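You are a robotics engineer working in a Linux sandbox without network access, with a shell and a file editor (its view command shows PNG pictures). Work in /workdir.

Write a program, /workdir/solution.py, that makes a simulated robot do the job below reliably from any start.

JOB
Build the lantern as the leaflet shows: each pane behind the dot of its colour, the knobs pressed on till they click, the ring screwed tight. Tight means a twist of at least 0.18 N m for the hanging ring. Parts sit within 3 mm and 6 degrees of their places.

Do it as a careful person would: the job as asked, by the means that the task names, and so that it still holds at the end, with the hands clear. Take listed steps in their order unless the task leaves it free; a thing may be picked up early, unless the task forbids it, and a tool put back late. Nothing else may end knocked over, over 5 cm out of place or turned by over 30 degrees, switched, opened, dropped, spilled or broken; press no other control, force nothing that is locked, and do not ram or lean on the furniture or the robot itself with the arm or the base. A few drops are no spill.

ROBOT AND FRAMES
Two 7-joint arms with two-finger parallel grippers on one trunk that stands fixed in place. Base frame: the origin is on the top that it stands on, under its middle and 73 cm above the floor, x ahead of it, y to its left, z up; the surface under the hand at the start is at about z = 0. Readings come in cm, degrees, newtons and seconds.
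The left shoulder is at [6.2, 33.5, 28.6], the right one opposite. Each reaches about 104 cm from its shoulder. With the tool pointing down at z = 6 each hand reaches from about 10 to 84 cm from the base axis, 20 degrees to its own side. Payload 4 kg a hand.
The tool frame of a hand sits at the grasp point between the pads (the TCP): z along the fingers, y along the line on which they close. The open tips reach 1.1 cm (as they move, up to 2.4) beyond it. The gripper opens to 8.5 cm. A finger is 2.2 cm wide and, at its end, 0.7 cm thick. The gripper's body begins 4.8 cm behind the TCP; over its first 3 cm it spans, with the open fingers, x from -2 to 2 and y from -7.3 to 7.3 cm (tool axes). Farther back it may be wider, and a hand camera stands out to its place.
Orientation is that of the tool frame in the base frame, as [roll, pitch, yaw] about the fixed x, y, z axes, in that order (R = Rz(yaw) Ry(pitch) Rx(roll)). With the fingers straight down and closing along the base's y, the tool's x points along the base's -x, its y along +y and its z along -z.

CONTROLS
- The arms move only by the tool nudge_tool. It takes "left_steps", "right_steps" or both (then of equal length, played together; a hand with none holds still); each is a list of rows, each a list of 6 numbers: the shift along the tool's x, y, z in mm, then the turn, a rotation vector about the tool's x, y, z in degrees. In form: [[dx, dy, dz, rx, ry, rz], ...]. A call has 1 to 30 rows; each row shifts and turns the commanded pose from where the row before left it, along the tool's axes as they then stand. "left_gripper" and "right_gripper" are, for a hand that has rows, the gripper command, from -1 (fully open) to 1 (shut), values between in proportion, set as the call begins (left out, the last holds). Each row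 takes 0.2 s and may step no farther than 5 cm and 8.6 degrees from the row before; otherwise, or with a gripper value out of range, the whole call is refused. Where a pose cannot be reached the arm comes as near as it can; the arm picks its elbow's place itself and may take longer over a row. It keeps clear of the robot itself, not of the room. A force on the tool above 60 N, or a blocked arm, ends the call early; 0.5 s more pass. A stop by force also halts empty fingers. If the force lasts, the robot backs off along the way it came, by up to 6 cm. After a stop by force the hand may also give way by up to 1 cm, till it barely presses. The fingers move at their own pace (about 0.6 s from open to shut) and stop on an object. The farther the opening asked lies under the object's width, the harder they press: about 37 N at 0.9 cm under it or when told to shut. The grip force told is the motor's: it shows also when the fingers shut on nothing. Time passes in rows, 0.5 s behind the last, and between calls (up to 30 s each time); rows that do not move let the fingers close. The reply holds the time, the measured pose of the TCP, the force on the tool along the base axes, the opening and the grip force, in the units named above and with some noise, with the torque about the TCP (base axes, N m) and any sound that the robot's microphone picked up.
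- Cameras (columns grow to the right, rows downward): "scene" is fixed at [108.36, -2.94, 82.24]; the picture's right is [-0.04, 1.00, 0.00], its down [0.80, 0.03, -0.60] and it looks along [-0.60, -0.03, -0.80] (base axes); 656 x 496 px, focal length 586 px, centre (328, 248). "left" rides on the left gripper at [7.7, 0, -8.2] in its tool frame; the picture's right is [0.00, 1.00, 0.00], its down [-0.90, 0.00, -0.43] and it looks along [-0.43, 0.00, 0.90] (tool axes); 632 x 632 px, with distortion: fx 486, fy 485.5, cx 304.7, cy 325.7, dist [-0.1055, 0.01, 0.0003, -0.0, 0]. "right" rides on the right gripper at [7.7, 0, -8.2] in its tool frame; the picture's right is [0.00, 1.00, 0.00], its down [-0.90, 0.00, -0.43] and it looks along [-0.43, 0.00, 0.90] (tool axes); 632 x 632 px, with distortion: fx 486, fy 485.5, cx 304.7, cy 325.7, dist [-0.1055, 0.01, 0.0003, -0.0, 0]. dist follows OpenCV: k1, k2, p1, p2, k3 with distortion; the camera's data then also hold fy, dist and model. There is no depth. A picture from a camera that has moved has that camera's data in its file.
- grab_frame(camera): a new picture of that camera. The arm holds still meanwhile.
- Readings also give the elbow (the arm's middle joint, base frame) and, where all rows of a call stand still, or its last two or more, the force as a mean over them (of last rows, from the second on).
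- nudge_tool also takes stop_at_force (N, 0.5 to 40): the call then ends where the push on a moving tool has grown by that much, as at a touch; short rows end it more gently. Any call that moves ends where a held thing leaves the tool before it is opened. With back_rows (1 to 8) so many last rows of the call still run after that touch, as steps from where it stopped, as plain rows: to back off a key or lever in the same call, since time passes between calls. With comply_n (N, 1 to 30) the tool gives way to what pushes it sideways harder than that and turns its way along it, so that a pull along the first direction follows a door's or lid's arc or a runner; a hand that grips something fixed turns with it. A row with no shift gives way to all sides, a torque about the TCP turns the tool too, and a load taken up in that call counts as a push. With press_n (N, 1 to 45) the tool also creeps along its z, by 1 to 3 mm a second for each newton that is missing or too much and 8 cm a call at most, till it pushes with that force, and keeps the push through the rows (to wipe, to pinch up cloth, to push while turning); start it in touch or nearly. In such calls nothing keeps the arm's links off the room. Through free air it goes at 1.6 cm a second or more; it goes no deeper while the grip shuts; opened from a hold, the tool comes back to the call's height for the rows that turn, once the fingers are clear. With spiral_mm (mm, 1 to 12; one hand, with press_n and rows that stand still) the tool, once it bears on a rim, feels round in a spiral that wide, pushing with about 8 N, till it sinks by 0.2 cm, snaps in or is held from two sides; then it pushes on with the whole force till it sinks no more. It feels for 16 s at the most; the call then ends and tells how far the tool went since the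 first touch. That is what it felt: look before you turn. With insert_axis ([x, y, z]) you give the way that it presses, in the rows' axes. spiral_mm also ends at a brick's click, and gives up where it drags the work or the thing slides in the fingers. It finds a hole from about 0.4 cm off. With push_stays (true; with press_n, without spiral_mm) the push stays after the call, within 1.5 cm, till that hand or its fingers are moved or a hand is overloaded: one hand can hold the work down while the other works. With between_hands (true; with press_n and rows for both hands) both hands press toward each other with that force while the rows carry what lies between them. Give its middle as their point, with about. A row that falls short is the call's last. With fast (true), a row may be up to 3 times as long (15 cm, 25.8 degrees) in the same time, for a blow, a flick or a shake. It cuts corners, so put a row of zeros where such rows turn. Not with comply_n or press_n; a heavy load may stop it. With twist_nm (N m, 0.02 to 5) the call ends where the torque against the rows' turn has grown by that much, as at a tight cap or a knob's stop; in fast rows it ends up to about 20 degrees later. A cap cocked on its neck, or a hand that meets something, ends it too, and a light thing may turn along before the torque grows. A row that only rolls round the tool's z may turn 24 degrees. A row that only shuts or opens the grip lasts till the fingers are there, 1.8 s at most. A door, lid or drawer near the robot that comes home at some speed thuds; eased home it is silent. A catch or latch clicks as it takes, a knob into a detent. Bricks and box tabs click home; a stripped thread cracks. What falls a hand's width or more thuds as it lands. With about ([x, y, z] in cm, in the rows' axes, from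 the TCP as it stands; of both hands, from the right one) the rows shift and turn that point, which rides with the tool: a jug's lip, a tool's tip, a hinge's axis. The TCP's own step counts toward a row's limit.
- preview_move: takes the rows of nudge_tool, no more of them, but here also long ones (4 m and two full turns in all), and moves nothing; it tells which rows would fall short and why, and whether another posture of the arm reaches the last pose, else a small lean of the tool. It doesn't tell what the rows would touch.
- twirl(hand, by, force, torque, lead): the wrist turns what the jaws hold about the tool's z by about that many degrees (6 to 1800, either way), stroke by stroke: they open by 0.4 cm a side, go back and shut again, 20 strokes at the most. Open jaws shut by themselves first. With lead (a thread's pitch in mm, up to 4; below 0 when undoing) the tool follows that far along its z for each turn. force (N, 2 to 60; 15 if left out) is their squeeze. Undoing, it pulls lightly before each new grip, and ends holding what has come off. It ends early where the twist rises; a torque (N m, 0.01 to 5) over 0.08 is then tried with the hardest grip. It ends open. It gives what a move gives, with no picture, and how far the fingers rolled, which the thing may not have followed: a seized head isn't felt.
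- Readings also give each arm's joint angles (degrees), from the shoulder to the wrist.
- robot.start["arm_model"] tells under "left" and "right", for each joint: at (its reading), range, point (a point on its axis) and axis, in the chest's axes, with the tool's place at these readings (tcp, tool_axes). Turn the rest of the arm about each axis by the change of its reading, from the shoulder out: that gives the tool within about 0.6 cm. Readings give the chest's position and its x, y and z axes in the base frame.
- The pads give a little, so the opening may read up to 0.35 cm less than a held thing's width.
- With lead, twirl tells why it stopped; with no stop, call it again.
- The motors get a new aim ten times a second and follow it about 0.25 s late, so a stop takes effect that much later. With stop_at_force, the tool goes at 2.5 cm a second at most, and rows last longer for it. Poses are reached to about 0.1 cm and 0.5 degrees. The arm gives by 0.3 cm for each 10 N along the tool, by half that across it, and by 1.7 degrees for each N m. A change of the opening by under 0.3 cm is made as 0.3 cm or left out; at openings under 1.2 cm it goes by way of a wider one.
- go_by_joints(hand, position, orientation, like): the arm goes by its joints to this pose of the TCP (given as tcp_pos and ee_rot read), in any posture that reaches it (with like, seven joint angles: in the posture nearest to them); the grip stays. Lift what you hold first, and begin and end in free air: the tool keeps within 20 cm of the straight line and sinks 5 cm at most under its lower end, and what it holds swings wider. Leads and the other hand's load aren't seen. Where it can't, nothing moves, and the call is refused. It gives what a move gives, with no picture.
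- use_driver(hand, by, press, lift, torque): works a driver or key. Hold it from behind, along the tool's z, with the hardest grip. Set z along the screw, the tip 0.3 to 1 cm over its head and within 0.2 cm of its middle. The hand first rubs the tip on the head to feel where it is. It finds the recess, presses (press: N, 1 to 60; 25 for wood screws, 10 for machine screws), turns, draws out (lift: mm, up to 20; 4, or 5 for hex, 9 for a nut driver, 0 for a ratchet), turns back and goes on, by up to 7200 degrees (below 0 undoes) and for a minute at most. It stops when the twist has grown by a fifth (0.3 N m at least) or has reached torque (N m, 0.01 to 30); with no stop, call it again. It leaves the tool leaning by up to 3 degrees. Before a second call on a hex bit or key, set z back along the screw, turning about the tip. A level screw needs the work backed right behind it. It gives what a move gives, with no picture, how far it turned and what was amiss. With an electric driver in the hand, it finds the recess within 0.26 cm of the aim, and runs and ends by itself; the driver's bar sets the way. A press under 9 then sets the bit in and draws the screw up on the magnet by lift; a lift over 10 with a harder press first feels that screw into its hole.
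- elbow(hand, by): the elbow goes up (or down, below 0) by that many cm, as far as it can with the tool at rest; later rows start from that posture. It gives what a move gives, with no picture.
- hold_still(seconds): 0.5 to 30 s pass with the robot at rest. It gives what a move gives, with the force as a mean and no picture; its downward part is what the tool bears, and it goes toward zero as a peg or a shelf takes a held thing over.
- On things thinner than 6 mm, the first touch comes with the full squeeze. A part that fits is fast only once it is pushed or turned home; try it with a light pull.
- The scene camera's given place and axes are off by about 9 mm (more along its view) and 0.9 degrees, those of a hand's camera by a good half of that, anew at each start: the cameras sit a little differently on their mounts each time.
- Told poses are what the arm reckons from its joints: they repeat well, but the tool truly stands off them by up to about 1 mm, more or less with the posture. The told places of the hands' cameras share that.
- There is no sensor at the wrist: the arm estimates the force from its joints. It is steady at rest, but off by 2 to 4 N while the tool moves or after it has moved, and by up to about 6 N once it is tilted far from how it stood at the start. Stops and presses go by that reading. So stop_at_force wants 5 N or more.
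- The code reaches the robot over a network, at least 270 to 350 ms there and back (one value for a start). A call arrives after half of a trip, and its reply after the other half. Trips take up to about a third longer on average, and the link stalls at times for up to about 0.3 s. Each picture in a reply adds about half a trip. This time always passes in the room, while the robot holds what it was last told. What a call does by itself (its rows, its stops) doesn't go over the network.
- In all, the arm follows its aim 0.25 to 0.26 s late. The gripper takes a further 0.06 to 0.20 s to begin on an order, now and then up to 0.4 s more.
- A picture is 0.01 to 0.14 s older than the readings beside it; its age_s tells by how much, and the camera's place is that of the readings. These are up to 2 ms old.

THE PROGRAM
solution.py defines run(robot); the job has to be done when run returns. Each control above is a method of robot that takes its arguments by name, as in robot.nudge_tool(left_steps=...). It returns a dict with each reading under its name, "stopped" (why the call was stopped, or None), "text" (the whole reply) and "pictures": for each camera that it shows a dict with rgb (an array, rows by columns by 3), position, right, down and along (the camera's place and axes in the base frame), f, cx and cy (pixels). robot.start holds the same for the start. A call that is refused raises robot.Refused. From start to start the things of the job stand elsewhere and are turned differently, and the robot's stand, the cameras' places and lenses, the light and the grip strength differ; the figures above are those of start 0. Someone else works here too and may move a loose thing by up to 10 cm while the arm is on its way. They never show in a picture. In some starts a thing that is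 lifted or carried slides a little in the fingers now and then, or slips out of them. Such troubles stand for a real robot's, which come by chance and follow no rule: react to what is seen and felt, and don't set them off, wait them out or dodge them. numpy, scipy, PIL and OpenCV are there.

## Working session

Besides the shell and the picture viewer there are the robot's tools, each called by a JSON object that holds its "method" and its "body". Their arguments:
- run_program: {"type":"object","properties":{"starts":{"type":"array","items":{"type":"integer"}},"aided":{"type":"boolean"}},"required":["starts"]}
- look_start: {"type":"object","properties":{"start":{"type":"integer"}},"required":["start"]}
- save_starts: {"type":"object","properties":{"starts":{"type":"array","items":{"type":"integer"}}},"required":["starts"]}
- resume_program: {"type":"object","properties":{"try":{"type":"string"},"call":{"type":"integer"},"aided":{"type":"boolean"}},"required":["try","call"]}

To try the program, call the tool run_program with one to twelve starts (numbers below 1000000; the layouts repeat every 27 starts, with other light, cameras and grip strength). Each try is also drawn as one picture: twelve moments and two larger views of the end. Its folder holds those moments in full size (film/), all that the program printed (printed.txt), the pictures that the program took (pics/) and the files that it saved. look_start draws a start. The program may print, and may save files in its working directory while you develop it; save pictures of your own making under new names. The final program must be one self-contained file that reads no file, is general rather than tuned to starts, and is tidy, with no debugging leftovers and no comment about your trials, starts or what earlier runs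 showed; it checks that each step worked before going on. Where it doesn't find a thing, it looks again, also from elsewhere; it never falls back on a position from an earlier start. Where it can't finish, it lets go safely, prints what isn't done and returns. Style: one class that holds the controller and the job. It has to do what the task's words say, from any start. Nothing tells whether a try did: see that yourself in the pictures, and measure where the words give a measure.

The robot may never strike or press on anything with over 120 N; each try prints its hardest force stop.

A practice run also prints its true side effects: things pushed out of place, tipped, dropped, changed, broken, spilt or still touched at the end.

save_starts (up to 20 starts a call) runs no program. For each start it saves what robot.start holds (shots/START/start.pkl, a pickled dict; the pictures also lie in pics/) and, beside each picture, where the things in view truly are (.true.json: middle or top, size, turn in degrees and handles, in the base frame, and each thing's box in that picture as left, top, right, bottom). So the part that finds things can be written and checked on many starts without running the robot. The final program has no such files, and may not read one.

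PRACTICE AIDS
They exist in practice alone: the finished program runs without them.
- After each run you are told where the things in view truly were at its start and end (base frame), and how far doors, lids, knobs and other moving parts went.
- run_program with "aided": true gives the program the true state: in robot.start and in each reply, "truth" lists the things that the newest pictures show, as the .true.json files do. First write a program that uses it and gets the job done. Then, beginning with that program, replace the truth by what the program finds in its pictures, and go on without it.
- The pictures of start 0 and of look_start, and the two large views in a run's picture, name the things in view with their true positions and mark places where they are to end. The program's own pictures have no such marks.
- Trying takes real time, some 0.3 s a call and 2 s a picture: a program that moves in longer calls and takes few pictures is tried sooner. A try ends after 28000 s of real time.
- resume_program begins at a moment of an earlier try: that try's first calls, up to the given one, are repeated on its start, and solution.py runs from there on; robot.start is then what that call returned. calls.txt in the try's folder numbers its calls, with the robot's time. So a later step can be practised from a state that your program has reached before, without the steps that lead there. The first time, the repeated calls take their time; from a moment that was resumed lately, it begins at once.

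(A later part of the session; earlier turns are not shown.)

View /workdir/tmp/s.png

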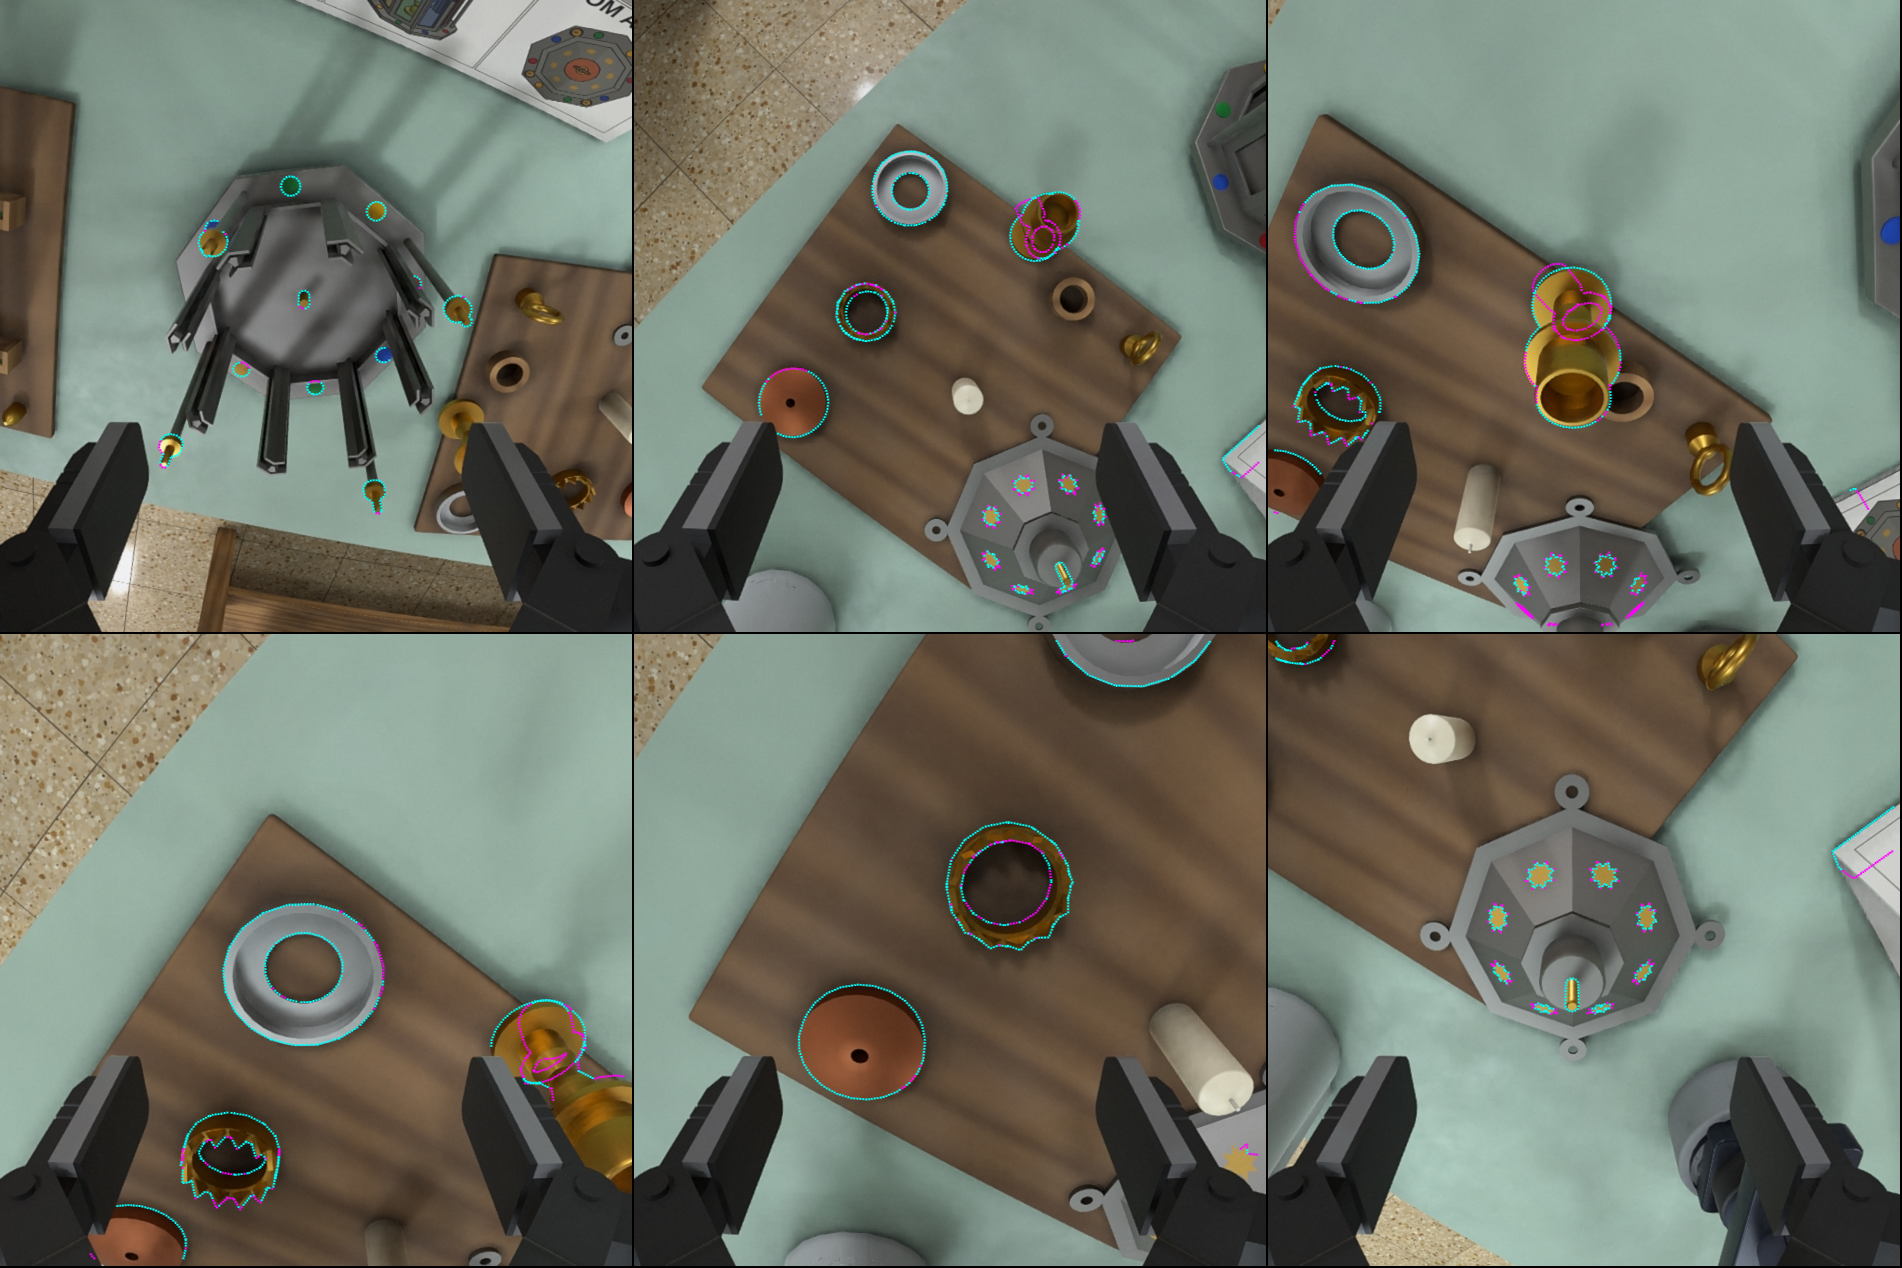

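```bash
cd /workdir && ls -la . src tmp dev runs && cat src/a_geometry.py
```

```text
.:
total 44
drwxr-xr-x  9 agent agent 4096 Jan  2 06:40 .
drwxr-xr-x 22 root  root  4096 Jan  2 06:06 ..
drwxr-xr-x  2 agent agent 4096 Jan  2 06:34 dev
drwxr-xr-x  2 agent agent 4096 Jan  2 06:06 pics
drwxr-xr-x  7 agent agent 4096 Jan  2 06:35 runs
drwxr-xr-x 42 agent agent 4096 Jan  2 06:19 shots
-rw-r--r--  1 agent agent 6070 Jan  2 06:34 solution.py
drwxr-xr-x  2 agent agent 4096 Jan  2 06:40 src
drwxr-xr-x  3 agent agent 4096 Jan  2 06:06 start0
drwxr-xr-x  2 agent agent 4096 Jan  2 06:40 tmp

dev:
total 32
drwxr-xr-x 2 agent agent 4096 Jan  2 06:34 .
drwxr-xr-x 9 agent agent 4096 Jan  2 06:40 ..
-rw-r--r-- 1 agent agent 3231 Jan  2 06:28 base.py
-rw-r--r-- 1 agent agent  492 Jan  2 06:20 e1.py
-rw-r--r-- 1 agent agent 1610 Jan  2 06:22 e2.py
-rw-r--r-- 1 agent agent 1518 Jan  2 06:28 e3.py
-rw-r--r-- 1 agent agent 1688 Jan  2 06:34 e4.py
-rw-r--r-- 1 agent agent 1151 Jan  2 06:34 kin.py

runs:
total 28
drwxr-xr-x 7 agent agent 4096 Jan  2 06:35 .
drwxr-xr-x 9 agent agent 4096 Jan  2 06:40 ..
drwxr-xr-x 3 agent agent 4096 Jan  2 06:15 002_start1
drwxr-xr-x 4 agent agent 4096 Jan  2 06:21 004_start0
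drwxr-xr-x 4 agent agent 4096 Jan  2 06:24 005_start0
drwxr-xr-x 4 agent agent 4096 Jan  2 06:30 006_start24
drwxr-xr-x 4 agent agent 4096 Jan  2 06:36 007_start0

src:
total 32
drwxr-xr-x 2 agent agent  4096 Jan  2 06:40 .
drwxr-xr-x 9 agent agent  4096 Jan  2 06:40 ..
-rw-r--r-- 1 agent agent 11503 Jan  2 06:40 a_geometry.py
-rw-r--r-- 1 agent agent 11469 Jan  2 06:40 b_vision.py

tmp:
total 27792
drwxr-xr-x 2 agent agent    4096 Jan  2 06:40 .
drwxr-xr-x 9 agent agent    4096 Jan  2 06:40 ..
-rw-r--r-- 1 agent agent    1888 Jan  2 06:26 ba.py
-rw-r--r-- 1 agent agent    1821 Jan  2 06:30 ba2.py
-rw-r--r-- 1 agent agent     200 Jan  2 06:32 cal0.npy
-rw-r--r-- 1 agent agent     216 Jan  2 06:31 cal24left.npy
-rw-r--r-- 1 agent agent     216 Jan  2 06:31 cal24right.npy
-rw-r--r-- 1 agent agent     602 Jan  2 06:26 col.py
-rw-r--r-- 1 agent agent     841 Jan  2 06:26 crop.py
-rw-r--r-- 1 agent agent 2094785 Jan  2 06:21 l006.png
-rw-r--r-- 1 agent agent 2082892 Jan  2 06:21 l009.png
-rw-r--r-- 1 agent agent 2049508 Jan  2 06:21 l011.png
-rw-r--r-- 1 agent agent    1117 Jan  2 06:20 lib.py
-rw-r--r-- 1 agent agent 5762485 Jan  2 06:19 m0.png
-rw-r--r-- 1 agent agent 5926125 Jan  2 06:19 m1.png
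-rw-r--r-- 1 agent agent     370 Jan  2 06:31 m1.py
-rw-r--r-- 1 agent agent 5692255 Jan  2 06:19 m2.png
-rw-r--r-- 1 agent agent     515 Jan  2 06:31 m2.py
-rw-r--r-- 1 agent agent     993 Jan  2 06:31 m3.py
-rw-r--r-- 1 agent agent    1694 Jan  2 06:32 m4.py
-rw-r--r-- 1 agent agent     311 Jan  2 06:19 mont.py
-rw-r--r-- 1 agent agent    2249 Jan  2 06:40 off.py
-rw-r--r-- 1 agent agent    1539 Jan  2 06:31 rect.py
-rw-r--r-- 1 agent agent 2986295 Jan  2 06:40 s.png
-rw-r--r-- 1 agent agent 1769329 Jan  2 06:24 s2.png
-rw-r--r-- 1 agent agent     632 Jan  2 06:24 sheet.py
-rw-r--r-- 1 agent agent     917 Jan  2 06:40 t1.py
-rw-r--r-- 1 agent agent     679 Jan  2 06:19 tab.py
"""Builds the stained-glass lantern of the leaflet with a two-armed robot.

Every part is described by a few convex pieces. Their outlines are fitted to the pictures of the
hand cameras to find the part on the table, in the fingers and on its seat; the same pieces keep the
hands clear of the room. Lengths are in cm, angles in degrees, poses are 4 x 4 matrices.
"""
import functools
import itertools
import math
from types import SimpleNamespace

import cv2
import numpy as np
from scipy import ndimage
from scipy.spatial import ConvexHull
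from scipy.spatial.transform import Rotation

X, Y, Z = np.eye(3)
HANDS = ('left', 'right')
OTHER = {'left': 'right', 'right': 'left'}


# ---------------------------------------------------------------- poses

def shift(offset):
    pose = np.eye(4)
    pose[:3, 3] = offset
    return pose


def turn(axis, degrees=1.0):
    """Rotation by the vector axis * degrees."""
    pose = np.eye(4)
    pose[:3, :3] = cv2.Rodrigues(np.asarray(axis, float) * math.radians(degrees))[0]
    return pose


def pose_of(origin, y, z):
    """The pose at origin with this z axis and a y axis as near to y as can be."""
    z = unit(z)
    y = unit(y - z * (z @ y))
    pose = shift(origin)
    pose[:3, :3] = np.column_stack([np.cross(y, z), y, z])
    return pose


def moved(pose, offset, rotation=(0, 0, 0)):
    """The pose, shifted and turned about its own origin, both along the base axes."""
    result = turn(rotation) @ pose
    result[:3, 3] = pose[:3, 3] + offset
    return result


def inverse(pose):
    return np.linalg.inv(pose)


def carry(pose, points):
    return np.asarray(points, float) @ pose[:3, :3].T + pose[:3, 3]


def difference(start, goal):
    """Shift and rotation vector from one pose to another, along the base axes."""
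    rotation = Rotation.from_matrix(goal[:3, :3] @ start[:3, :3].T).as_rotvec(degrees=True)
    return goal[:3, 3] - start[:3, 3], rotation


def distance(a, b):
    return float(np.linalg.norm(a[:3, 3] - b[:3, 3]))


def unit(vector):
    return np.asarray(vector, float) / np.linalg.norm(vector)


def heading(degrees):
    return np.array([math.cos(math.radians(degrees)), math.sin(math.radians(degrees)), 0.0])


def bearing(vector):
    return math.degrees(math.atan2(vector[1], vector[0]))


def angle(a, b):
    return math.degrees(math.acos(np.clip(unit(a) @ unit(b), -1, 1)))


def tilt(pose):
    return angle(pose[:3, 2], Z)


# ---------------------------------------------------------------- shapes

def circle(radius, height, sides=24):
    return np.array([radius * heading(360 * i / sides) + height * Z for i in range(sides)])


def lathe(*profile, sides=24):
    """A convex solid of revolution from (radius, height) pairs."""
    return np.vstack([circle(radius, height, sides) for radius, height in profile])


def box(xs, ys, zs):
    return np.array(list(itertools.product(xs, ys, zs)), float)


def around(points, count, first=0.0):
    """Copies of a piece, spread evenly round the z axis."""
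    return [carry(turn(Z, first + 360 * i / count), points) for i in range(count)]


def hoop(section, count):
    """Convex segments of a ring about z whose cross-section is given as (radius, height) pairs."""
    half = 180 / count
    stretch = 1 + math.radians(half) ** 2 / 3
    return around([r * stretch * heading(a) + h * Z for r, h in section for a in (-half, half)], count)


def solid(pieces):
    """The faces of convex pieces: rows of outward normal and offset, and each piece's first row."""
    faces = [np.unique(ConvexHull(piece).equations.round(4), axis=0) for piece in pieces]
    return np.vstack(faces), np.cumsum([0] + [len(f) for f in faces[:-1]])


def depth_outside(body, points):
    """About how far each point lies outside a solid; below zero within it."""
    faces, firsts = body
    return np.maximum.reduceat(points @ faces[:, :3].T + faces[:, 3], firsts, axis=1).min(axis=1)


def behind(body, eye, points):
    """Which points a solid hides from the eye."""
    faces, firsts = body
    start = faces[:, :3] @ eye + faces[:, 3]
    rate = (points - eye) @ faces[:, :3].T + 1e-9
    crossing = -start / rate
    enters = np.maximum.reduceat(np.where(rate < 0, crossing, 0), firsts, axis=1)
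    leaves = np.minimum.reduceat(np.where(rate > 0, crossing, 0.99), firsts, axis=1)
    return (enters < np.minimum(leaves, 0.99)).any(axis=1)


def skin(pieces, spacing=0.9):
    """Points that cover the surface of convex pieces."""
    points = []
    for piece in pieces:
        for a, b, c in piece[ConvexHull(piece).simplices]:
            n = math.ceil(max(np.linalg.norm([b - a, c - a, c - b], axis=1)) / spacing)
            i, j = np.nonzero(np.add.outer(np.arange(n + 1), np.arange(n + 1)) <= n)
            points.append(a + np.outer(i, b - a) / n + np.outer(j, c - a) / n)
    points = np.vstack(points)
    return points[np.unique(np.round(points / (0.6 * spacing)), axis=0, return_index=True)[1]]


def model(name, looks, bulk, core, rests, **details):
    """A kind of thing.

    looks: (material, convex piece) pairs whose outline is looked for; bulk: coarse pieces that hide
    and obstruct; core: (material, point) pairs that a search tests; rests: the poses it may lie in.
    """
    ends = np.cumsum([0] + [len(piece) for _, piece in looks])
    return SimpleNamespace(
        name=name, points=np.vstack([piece for _, piece in looks]), core=core, rests=rests,
        pieces=[(material, a, b) for (material, _), a, b in zip(looks, ends, ends[1:])],
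        body=solid(bulk), skin=skin(bulk), **details)


def made_of(material, pieces):
    return [(material, np.asarray(piece, float)) for piece in pieces]


def spun(pose, span, step):
    return [turn(Z, yaw) @ pose for yaw in np.arange(0, span, step)]


def on_side(height, slope=0.0):
    """Poses of a thing that lies on its side with its origin at this height."""
    return spun(shift(height * Z) @ turn(X, 90 + slope), 360, 20)


def along_axis(*heights):
    return [height * Z for height in heights]


def grip(height, closing, width, cover):
    """A way to hold a part: where on its axis, along which of its axes (None: any way across), how
    wide it is there and how far the finger tips pass that point when it stands."""
    return SimpleNamespace(height=height, closing=closing, width=width, cover=cover)


UPRIGHT = [np.eye(4)]
BOARD = 0.8
FLOOR, POST_TOP, COLLAR, PIN_TOP = 1.8, 12.6, 13.8, 15.2
PIN_CIRCLE, DOT_CIRCLE, GROOVE = 8.1, 7.7, 6.13
DOT_COLOURS = ('red', 'gold', 'green', 'blue') * 2
PEG = made_of('gold', [lathe((0.38, FLOOR), (0.38, 3.3), (0.28, 3.4), sides=12)])
PINS = made_of('gold', around(lathe((0.6, 13.4), (0.6, COLLAR), sides=12) + PIN_CIRCLE * X, 4, 45)
               + around(lathe((0.22, COLLAR), (0.22, 15.05), (0.14, PIN_TOP), sides=8) + PIN_CIRCLE * X, 4, 45))
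DOTS = list(zip(DOT_COLOURS, around(circle(0.63, FLOOR + 0.05, 16) + DOT_CIRCLE * X, 8, 22.5)))
FRAME = model(
    'frame', DOTS + PINS + PEG,
    [lathe((9.4, 0), (9.4, FLOOR), sides=8)]
    + around(box((5.95, 7.05), (-0.8, 0.8), (FLOOR, POST_TOP)), 8)
    + around(box((7.8, 8.4), (-0.3, 0.3), (FLOOR, 13.4)), 4, 45),
    [(colour, dot.mean(axis=0)) for colour, dot in DOTS] + made_of('gold', around([PIN_CIRCLE, 0, COLLAR], 4, 45)),
    spun(np.eye(4), 180, 3))
FRAME.skin = np.vstack([FRAME.skin] + [piece for _, piece in PINS])

CANDLESTICK = model(
    'candlestick',
    made_of('gold', [lathe((1.9, 0), (1.9, 0.4)), lathe((0.88, 0.4), (0.88, 1.8), (0.55, 2.6)),
                     lathe((0.55, 2.6), (0.85, 3.45), (0.55, 4.3)), lathe((0.55, 4.3), (1.0, 4.8)),
                     lathe((1.9, 4.8), (1.9, 5.2)), lathe((1.33, 5.2), (1.33, 7.5))]),
    [lathe((1.9, 0), (1.9, 0.4), sides=8), lathe((0.85, 0.4), (0.85, 4.8), sides=6),
     lathe((1.9, 4.8), (1.9, 5.2), sides=8), lathe((1.33, 5.2), (1.33, 7.5), sides=8)],
    made_of('gold', [*along_axis(1, 2, 3.5, 5, 6, 7), *circle(1.3, 0.3, 6), *circle(1.3, 5, 6), *circle(0.8, 7, 6)]),
    UPRIGHT + on_side(1.9), symmetry=0,
    grips=[grip(6.95, None, 2.66, 1.3), grip(2.9, None, 1.75, None), grip(0.2, None, 3.8, None)])

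PAN = model(
    'drip pan', made_of('steel', hoop([(2.8, 1.1), (2.45, 1.1), (1.42, 0.25)], 20)),
    [lathe((2.8, 0), (2.8, 1.1), sides=10)], made_of('steel', circle(2.1, 0.7, 12)),
    UPRIGHT, symmetry=0, grips=[grip(0.65, None, 5.6, 0.45)])

CANDLE = model(
    'candle', made_of('wax', [lathe((1.0, 0), (1.0, 4.7), (0.1, 5.0))]),
    [lathe((1.0, 0), (1.0, 5.0), sides=8)],
    made_of('wax', [*circle(0.5, 1.4, 3), *circle(0.5, 2.5, 3), *circle(0.5, 3.5, 3), *circle(0.5, 4.5, 3)]),
    UPRIGHT + on_side(1.0), symmetry=0, grips=[grip(3.9, None, 2.0, 0.8), grip(2.3, None, 2.0, None)])

SHEET = box((-2.2, 2.2), (-0.15, 0.15), (0, 12))
PANES = {colour: model(
    f'{colour} pane'.replace('gold', 'yellow'), made_of(colour, [SHEET]), [SHEET],
    made_of(colour, box((-1.7, 0, 1.7), (0,), (3, 6, 9, 10.5, 11.6))),
    spun(np.eye(4), 180, 10) + on_side(0.15), symmetry=180, grips=[grip(11.0, Y, 0.3, 0.8)])
    for colour in DOT_COLOURS}

STAR = [shift([4.39, 0, 1.7]) @ turn(Y, 42) @ turn(Z, 45 * i) for i in range(4)]
STARS = [piece for pose in STAR
         for piece in around(carry(pose, [0.85 * X, 0.41 * Y, -0.85 * X, -0.41 * Y]), 8, 22.5)]
STUD = lathe((0.29, 6.2), (0.29, 8.25), (0.2, 8.4), sides=12)
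ROOF = model(
    'roof', made_of('gold', STARS + [STUD]),
    [lathe((7.35, 0), (7.35, 0.3), sides=8), lathe((6.1, 0.3), (2.3, 3.4), sides=8),
     lathe((2.6, 3.4), (2.6, 3.8), sides=8), lathe((1.55, 3.8), (1.55, 6.2), sides=8)]
    + around(lathe((0.9, 0), (0.9, 0.3), sides=6) + PIN_CIRCLE * X, 4, 45),
    made_of('gold', around([4.39, 0, 1.7], 8, 22.5) + along_axis(7.3))
    + made_of('steel', around([6.3, 0, 0.3], 8, 22.5)),
    spun(np.eye(4), 45, 5), symmetry=90, grips=[grip(5.2, None, 3.1, 1.0)])
ROOF.skin = np.vstack([ROOF.skin, STUD])

KNOB = model(
    'knob', made_of('gold', [lathe((0.75, 0), (0.75, 1.2), (0.6, 1.6), (0.33, 1.95), (0.05, 2.15))]),
    [lathe((0.75, 0), (0.75, 1.3), (0.2, 2.1), sides=6)],
    made_of('gold', [*circle(0.5, 0.3, 4), *circle(0.5, 1.1, 4), *along_axis(1.8)]),
    UPRIGHT + on_side(0.75), symmetry=0, grips=[grip(0.95, None, 1.5, 0.55), grip(1.05, Z, 2.15, None)])

TOOTH = [[r, y, 1.0] for r in (1.75, 2.05) for y in (-0.42, 0.42)] + [[1.75, 0, 1.7], [2.05, 0, 1.7]]
CROWN = model(
    'crown', made_of('gold', hoop([(1.65, 0), (2.12, 0), (2.12, 1), (1.65, 1)], 16) + around(TOOTH, 12)),
    hoop([(1.65, 0), (2.1, 0), (2.1, 1.4), (1.65, 1.4)], 6), made_of('gold', circle(1.9, 0.8, 12)),
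    spun(np.eye(4), 30, 10), symmetry=0, grips=[grip(0.65, None, 4.24, 0.45)])

HOOD = model(
    'smoke hood', made_of('copper', [lathe((2.6, 0), (2.6, 0.6), (0.35, 1.2))]),
    [lathe((2.6, 0), (2.6, 0.6), (0.4, 1.2), sides=10)], made_of('copper', [*circle(2.1, 0.6, 8), *circle(1, 0.8, 4)]),
    UPRIGHT, symmetry=0, grips=[grip(0.4, None, 5.2, 0.28)])

LOOP = shift(3.05 * Z) @ turn(X, 90)
RING = model(
    'ring', made_of('gold', [lathe((0.9, 0), (0.9, 1.2), (0.5, 1.75))] + [
        carry(LOOP, piece) for piece in hoop([(1.2 + x, y) for x, y, _ in circle(0.24, 0, 8)], 12)]),
    [lathe((0.9, 0), (0.9, 1.2), (0.5, 1.75), sides=6), carry(LOOP, lathe((1.44, -0.22), (1.44, 0.22), sides=8))],
    made_of('gold', [*circle(0.5, 0.3, 4), *circle(0.5, 1.1, 4), *carry(LOOP, circle(1.2, 0, 10))]),
    spun(np.eye(4), 180, 20) + on_side(1.0, 10), symmetry=180,
    grips=[grip(3.3, Y, 0.48, 1.0), grip(3.05, X, 2.88, None), grip(0.6, X, 1.8, None)])
```

```bash
cd /workdir && cat src/b_vision.py && cat tmp/off.py tmp/t1.py
```

```text
# ---------------------------------------------------------------- the hand

def finger_reach(width):
    """How far the finger tips pass the TCP at this opening."""
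    return math.sqrt(5.75 ** 2 - (width / 2 - 0.55) ** 2) - 3.32


@functools.lru_cache(maxsize=None)
def gripper(width):
    """The hand in its tool frame at an opening: fingers, links, body, wrist and camera."""
    tip, inner = finger_reach(width), width / 2
    finger = [box((-1.1, 1.1), (inner, inner + 0.75), (tip - 3.8, tip)),
              np.vstack([box((-0.8, 0.8), (inner + 0.5, inner + 1.2), (tip - 1.2,)),
                         box((-1.3, 1.3), (inner + 0.1, inner + 1.6), (tip - 4.0,))]),
              np.vstack([box((-1.95, 1.95), (inner, inner + 1.6), (tip - 4.4,)),
                         box((-1.3, 1.3), (inner + 3.3,), (tip - 4.8, tip - 6.0)),
                         box((-1.95, 1.95), (0.8, 6.8), (-9.0,))])]
    pieces = finger + [piece * [1, -1, 1] for piece in finger] + [
        box((-3.2, 3.2), (-3.0, 3.0), (-9.0, -6.2)), lathe((4.9, -9.0), (4.9, -36.0), sides=8),
        box((3.0, 10.4), (-2.8, 2.8), (-13.5, -7.2))]
    return SimpleNamespace(body=solid(pieces), in_view=solid(pieces[:7]), pieces=pieces, corners=np.vstack(pieces))


# ---------------------------------------------------------------- pictures

TABLE_TINT = np.array([0.875, 1.0, 0.9], np.float32)
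CELL = 0.4
GRID_X, GRID_Y = np.arange(0, 96, CELL), np.arange(-72, 60, CELL)


def ramp(values, zero, one):
    return np.clip((values - zero) / (one - zero), 0, 1)


def band(values, low, high, soft):
    return ramp(values, low - soft, low) * ramp(values, high + soft, high)


def table_colour(rgb):
    """The mean colour of the mint table top in a picture, or None if little of it shows."""
    pixels = cv2.blur(rgb, (5, 5))[::4, ::4].reshape(-1, 3).astype(np.float32) + 1
    red, blue = pixels[:, 0] / pixels[:, 1], pixels[:, 2] / pixels[:, 1]
    mint = (red > 0.76) & (red < 0.945) & (blue > 0.76) & (blue < 1.0) & (pixels[:, 1] > 95)
    return np.median(pixels[mint], axis=0) if mint.mean() > 0.08 else None


def likeness(view, material):
    """For each pixel, from 0 to 1, how much it looks like a material."""
    if material not in view.maps:
        r, g, b = view.colours
        top = np.maximum(np.maximum(r, g), b) + 0.04
        warm, yellow = (r - g) / top, (g - b) / top
        rules = {
            'gold': lambda: ramp(yellow, 0.22, 0.42) * band(warm, 0.02, 0.38, 0.1),
            'red': lambda: ramp(warm - 1.5 * np.maximum(yellow, 0), 0.06, 0.3),
            'green': lambda: ramp(-warm, 0.15, 0.33) * ramp(yellow, 0.08, 0.2),
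            'blue': lambda: ramp(-yellow, 0.06, 0.28) * ramp(warm, 0.1, 0.0),
            'copper': lambda: ramp(warm, 0.27, 0.37) * ramp(yellow, 0.03, 0.1),
            'wax': lambda: band(warm, -0.02, 0.07, 0.05) * band(yellow, 0.06, 0.18, 0.04) * ramp(g, 0.5, 0.8),
            'steel': lambda: band(warm, -0.06, 0.04, 0.05) * ramp(yellow, 0.08, 0.03) * ramp(g, 0.4, 0.7),
            'table': lambda: band(warm, -0.17, -0.09, 0.04) * band(yellow, 0.06, 0.15, 0.04) * ramp(g, 0.4, 0.6),
            'paper': lambda: band(warm, -0.03, 0.06, 0.04) * band(yellow, -0.03, 0.06, 0.04) * ramp(g, 0.55, 0.8),
        }
        view.maps[material] = rules[material]().astype(np.float32)
    return view.maps[material]


def project(view, points):
    """Base-frame points in pixels of an ideal lens, counted from the picture's centre."""
    local = (points - view.camera[:3, 3]) @ view.camera[:3, :3]
    return view.focus * local[..., :2] / np.maximum(local[..., 2:], 0.5)


def to_pixels(view, ideal):
    k1, k2, p1, p2, _ = view.distortion
    x, y = np.moveaxis(ideal / view.focus, -1, 0)
    r2 = np.minimum(x * x + y * y, 2.0)
    scale = 1 + k1 * r2 + k2 * r2 * r2
    bent = [x * scale + 2 * p1 * x * y + p2 * (r2 + 2 * x * x), y * scale + p1 * (r2 + 2 * y * y) + 2 * p2 * x * y]
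    return (np.stack(bent, axis=-1) * view.focus + view.centre).astype(np.float32)


def sample(image, pixels):
    """The image's values at a 2-D array of pixel places; zero outside it."""
    return cv2.remap(image, pixels, None, cv2.INTER_LINEAR)


def unmasked(view):
    """Where a picture is not covered by the camera's own hand."""
    if 'free' not in view.maps:
        free = np.ones(view.colours[0].shape, np.uint8)
        tool, hand = view.hands[view.hand]
        for piece in hand.pieces[:7]:
            cv2.fillConvexPoly(free, cv2.convexHull(to_pixels(view, project(view, carry(tool, piece))).astype(np.int32)), 0)
        view.maps['free'] = cv2.erode(free, np.ones((9, 9))).astype(np.float32)
    return view.maps['free']


def outline(view, kind, pose, spacing=3.0):
    """Points of a thing's outline in a picture: in its own frame, with normals and piece numbers."""
    ideal = project(view, carry(pose, kind.points))
    corner = np.maximum(ideal.min(axis=0), -450) - 4
    size = np.maximum(np.minimum(ideal.max(axis=0), 450) + 5 - corner, 1).astype(int)
    ideal = (ideal - corner).astype(np.float32)
    mask = np.zeros((size[1] * 2, size[0] * 2), np.uint8)
    edges = []
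    for number, (_, first, last) in enumerate(kind.pieces):
        hull = cv2.convexHull(ideal[first:last], returnPoints=False)[:, 0] + first
        cv2.fillConvexPoly(mask, (ideal[hull] * 32).astype(np.int32), 1, shift=4)
        edges += zip(hull, [*hull[1:], hull[0]], itertools.repeat(number))
    a, b, numbers = np.array(edges).T
    step = ideal[b] - ideal[a]
    length = np.minimum(np.linalg.norm(step, axis=1), 1000)
    ends = np.cumsum(length)
    places = np.arange(spacing / 2, ends[-1], spacing)
    edge = np.searchsorted(ends, places)
    share = 1 - (ends[edge] - places)[:, None] / length[edge, None]
    normals = step[edge, ::-1] * [1, -1] / np.linalg.norm(step[edge], axis=1)[:, None]
    column, row = np.round(2 * (ideal[a[edge]] + share * step[edge] + 1.2 * normals)).astype(int).T
    keep = (column >= 0) & (row >= 0) & (column < mask.shape[1]) & (row < mask.shape[0])
    keep[keep] = mask[row[keep], column[keep]] == 0
    points = kind.points[a[edge]] * (1 - share) + kind.points[b[edge]] * share
    return points[keep], normals[keep], numbers[edge][keep]


def match_edges(view, kind, pose, reach, screens):
    """Looks across a thing's expected outline, up to reach pixels, for the edge of its material."""
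    points, normals, numbers = outline(view, kind, pose)
    world = carry(pose, points)
    ideal = project(view, world)
    pixels = to_pixels(view, ideal)
    keep = np.all((pixels > 6) & (pixels < np.array(view.colours[0].shape[::-1]) - 7), axis=1)
    for body, body_pose in screens + [(hand.in_view, tool) for tool, hand in view.hands.values()]:
        local = inverse(body_pose)
        keep[keep] = ~behind(body, carry(local, view.camera[:3, 3]), carry(local, world[keep]))
    points, normals, numbers, ideal = points[keep], normals[keep], numbers[keep], ideal[keep]
    offsets = np.arange(-reach - 3, reach + 4.0)
    profiles = np.zeros((len(points), len(offsets)), np.float32)
    lines = to_pixels(view, ideal[:, None] + normals[:, None] * offsets[:, None])
    materials = np.array([material for material, _, _ in kind.pieces])[numbers]
    for material in set(materials):
        profiles[materials == material] = sample(likeness(view, material), lines[materials == material])
    fall = ndimage.correlate1d(profiles, np.array([0.4, 0.6, 0, -0.6, -0.4]), axis=1)[:, 2:-2]
    best = np.argmax(fall[:, 1:-1] * (1 - 0.4 * np.abs(offsets[3:-3]) / (reach + 1)), axis=1)
    before, peak, after = (fall[np.arange(len(best)), best + i] for i in range(3))
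    offset = best - reach + np.clip((after - before) / (2 * np.maximum(2 * peak - before - after, 1e-3)), -0.5, 0.5)
    return SimpleNamespace(view=view, points=points, normals=normals, numbers=numbers, offset=offset,
                           found=ideal + normals * offset[:, None], weight=ramp(peak, 0.15, 0.45))


def misfit(match, pose, view=None):
    """How many pixels the outline at a pose lies off the matched edges."""
    return np.sum((project(view or match.view, carry(pose, match.points)) - match.found) * match.normals, axis=1)


def robust_fit(errors, weights, values, slack, scale):
    """Gauss-Newton steps that shrink errors(values), heed outliers little and keep values near zero."""
    for _ in range(3):
        error = errors(values)
        slopes = np.column_stack([(errors(values + 0.01 * e) - error) / 0.01 for e in np.eye(len(values))])
        weighted = slopes.T * (0.3 * weights / (1 + (error / scale) ** 2) ** 2)
        stiffness = np.diag(1 / np.square(slack))
        values = values - np.linalg.solve(weighted @ slopes + stiffness, weighted @ error + stiffness @ values)
    return values


def agreement(matches):
    """The share of a thing's visible outline that the pictures bear out."""
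    borne = sum(np.sum(m.weight * ramp(np.abs(m.offset), 2.5, 1.2)) for m in matches)
    return float(borne / (sum(len(m.weight) for m in matches) + 8))


def fit(views, kind, pose, slack, screens, axes=np.eye(3), reaches=(10, 7, 5, 3, 3)):
    """Fits a thing's pose to pictures. slack: how far it may well shift along and turn about axes."""
    def posed(values):
        return moved(pose, axes @ values[:3], axes @ values[3:])

    values = np.zeros(6)
    for reach in reaches:
        matches = [match_edges(view, kind, posed(values), reach, screens) for view in views]
        values = robust_fit(lambda v: np.concatenate([misfit(m, posed(v)) for m in matches]),
                            np.concatenate([m.weight for m in matches]), values, slack, 0.6 * reach)
    return posed(values), agreement([match_edges(view, kind, posed(values), 3, screens) for view in views])


def layers(views):
    """Returns layer(material, level): a map of the table at the height level * CELL that tells for
    each cell how much the pictures agree on that material there."""
    @functools.lru_cache(maxsize=3)
    def lines_of_sight(level):
        points = np.stack(np.meshgrid(GRID_X, GRID_Y, [level * CELL], indexing='ij'), axis=-1)[:, :, 0]
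        pixels = [to_pixels(view, project(view, points)) for view in views]
        return pixels, [sample(unmasked(view), p) for view, p in zip(views, pixels)]

    @functools.lru_cache(maxsize=None)
    def layer(material, level):
        pixels, seen = lines_of_sight(level)
        votes = sum(sample(likeness(view, material), p) * s for view, p, s in zip(views, pixels, seen))
        return votes / np.maximum(sum(seen), min(2, len(views)))
    return layer


def guesses(layer, kind, region, supports):
    """Poses within a region of the table where a thing's core points lie in its materials, best first."""
    found = []
    for rest, support in itertools.product(kind.rests, supports):
        score = np.zeros(region.shape, np.float32)
        for material, point in kind.core:
            i, j, level = np.round((carry(rest, point) + support * Z) / CELL).astype(int)
            score += np.roll(layer(material, level), (-i, -j), axis=(0, 1))
        score = cv2.GaussianBlur(score, (3, 3), 0.6) * region / len(kind.core)
        for _ in range(3):
            i, j = np.unravel_index(np.argmax(score), score.shape)
            found.append((score[i, j], shift([GRID_X[i], GRID_Y[j], support]) @ rest))
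            score[max(i - 5, 0):i + 6, max(j - 5, 0):j + 6] = 0
    return [pose for score, pose in sorted(found, key=lambda f: -f[0]) if score > 0.25]
import sys,time,json,glob,os
src=''.join(open(f).read() for f in sorted(glob.glob('/workdir/src/[ab]_*.py')))
exec(compile(src,'core','exec'))
def mkview(path,cal=np.zeros(6),width=8.5):
    c=json.load(open(path.replace('.png','.json'))); rgb=cv2.imread(path)[:,:,::-1].copy()
    hand='left' if 'left' in os.path.basename(path) else 'right'
    told=pose_of(c['position'],np.array(c['down']),np.array(c['along']))
    mount=pose_of([7.62,0,-8.05] if hand=='left' else [7.68,.11,-8.16],np.array([-.9025,0,-.4308]),np.array([-.4308,0,.9025]))
    tc=table_colour(rgb)
    if tc is None: tc=np.array([140,160,144],np.float32)
    col=cv2.GaussianBlur(rgb.astype(np.float32),(3,3),0.6)*(TABLE_TINT/tc)
    return SimpleNamespace(hand=hand,rgb=rgb,told=told,camera=told@shift(cal[:3])@turn(cal[3:6]),focus=np.array([c['f'],c['fy']]),centre=np.array([c['cx'],c['cy']]),distortion=c['dist'],colours=cv2.split(col),maps={},hands={hand:(told@inverse(mount),gripper(round(width,1)))})
def draw(view,items,screens=[],sc=1,crop=None,mat=None):
    im=view.rgb[:,:,::-1].copy() if mat is None else cv2.cvtColor((likeness(view,mat)*255).astype(np.uint8),cv2.COLOR_GRAY2BGR)
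    x0=y0=0
    if crop:
        c=to_pixels(view,project(view,carry(items[0][1],items[0][0].points))); c=(c.min(0)+c.max(0))/2
        x0,y0=np.clip(c-crop/2,0,632-crop).astype(int); im=im[y0:y0+crop,x0:x0+crop]
    im=cv2.resize(im,None,fx=sc,fy=sc,interpolation=cv2.INTER_CUBIC)
    for kind,pose in items:
        m=match_edges(view,kind,pose,3,screens); px=to_pixels(view,project(view,carry(pose,m.points)))
        for p,w,o in zip(px,m.weight,m.offset):
            cv2.circle(im,tuple((((p-[x0,y0]+.5)*sc-.5)*8).astype(int)),8 if sc>1 else 4,(255,255,0) if w>.5 and abs(o)<1.5 else (255,0,255),-1,cv2.LINE_AA,3)
    return im
def grid(ims,cols,f='/workdir/tmp/s.png'):
    ims=list(ims); H=max(i.shape[0] for i in ims); W=max(i.shape[1] for i in ims)
    ims=[np.pad(i,((0,H-i.shape[0]+2),(0,W-i.shape[1]+2),(0,0))) for i in ims]
    while len(ims)%cols: ims.append(ims[0]*0)
    cv2.imwrite(f,np.vstack([np.hstack(ims[i:i+cols]) for i in range(0,len(ims),cols)]))
def desc(T): return f"{T[:3,3].round(2)} tilt {tilt(T):.1f} yaw {bearing(T[:3,0]):.1f} ax {bearing(T[:3,2]):.0f}"
exec(open('/workdir/tmp/off.py').read())
P='/workdir/runs/005_start0/pics/'; cal=np.load('/workdir/tmp/cal0.npy')
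V=lambda n: mkview(P+n+'_left.png',cal)
def find(views,kind,sup=(0,.8),slack=(1,1,.4,8,8,20)):
    t=time.time(); L=layers(views); g=guesses(L,kind,np.ones((len(GRID_X),len(GRID_Y)),np.float32),sup); t1=time.time()
    sc=sorted(g[:30],key=lambda p:-sum((m.weight).sum() for m in [match_edges(v,kind,p,6,[]) for v in views]))
    r=sorted([fit(views,kind,p,slack,[]) for p in sc[:4]],key=lambda r:-r[1]); print(kind.name,len(g),'%.1f %.1f'%(t1-t,time.time()-t1),[(desc(p),round(q,2)) for p,q in r[:2]])
    return kind,r[0][0]
ims=[]
vs=[V('003'),V('008')]; f=find(vs,FRAME,(0,)); ims.append(draw(vs[1],[f],[(FRAME.body,f[1])]))
vs=[V(n) for n in ('022','024','030','033','039','045')]
it=[find(vs,k) for k in (CANDLESTICK,PAN,CANDLE,ROOF,CROWN,HOOD,RING)]
ims+=[draw(v,it) for v in vs[:5]]
grid(ims,3)
```

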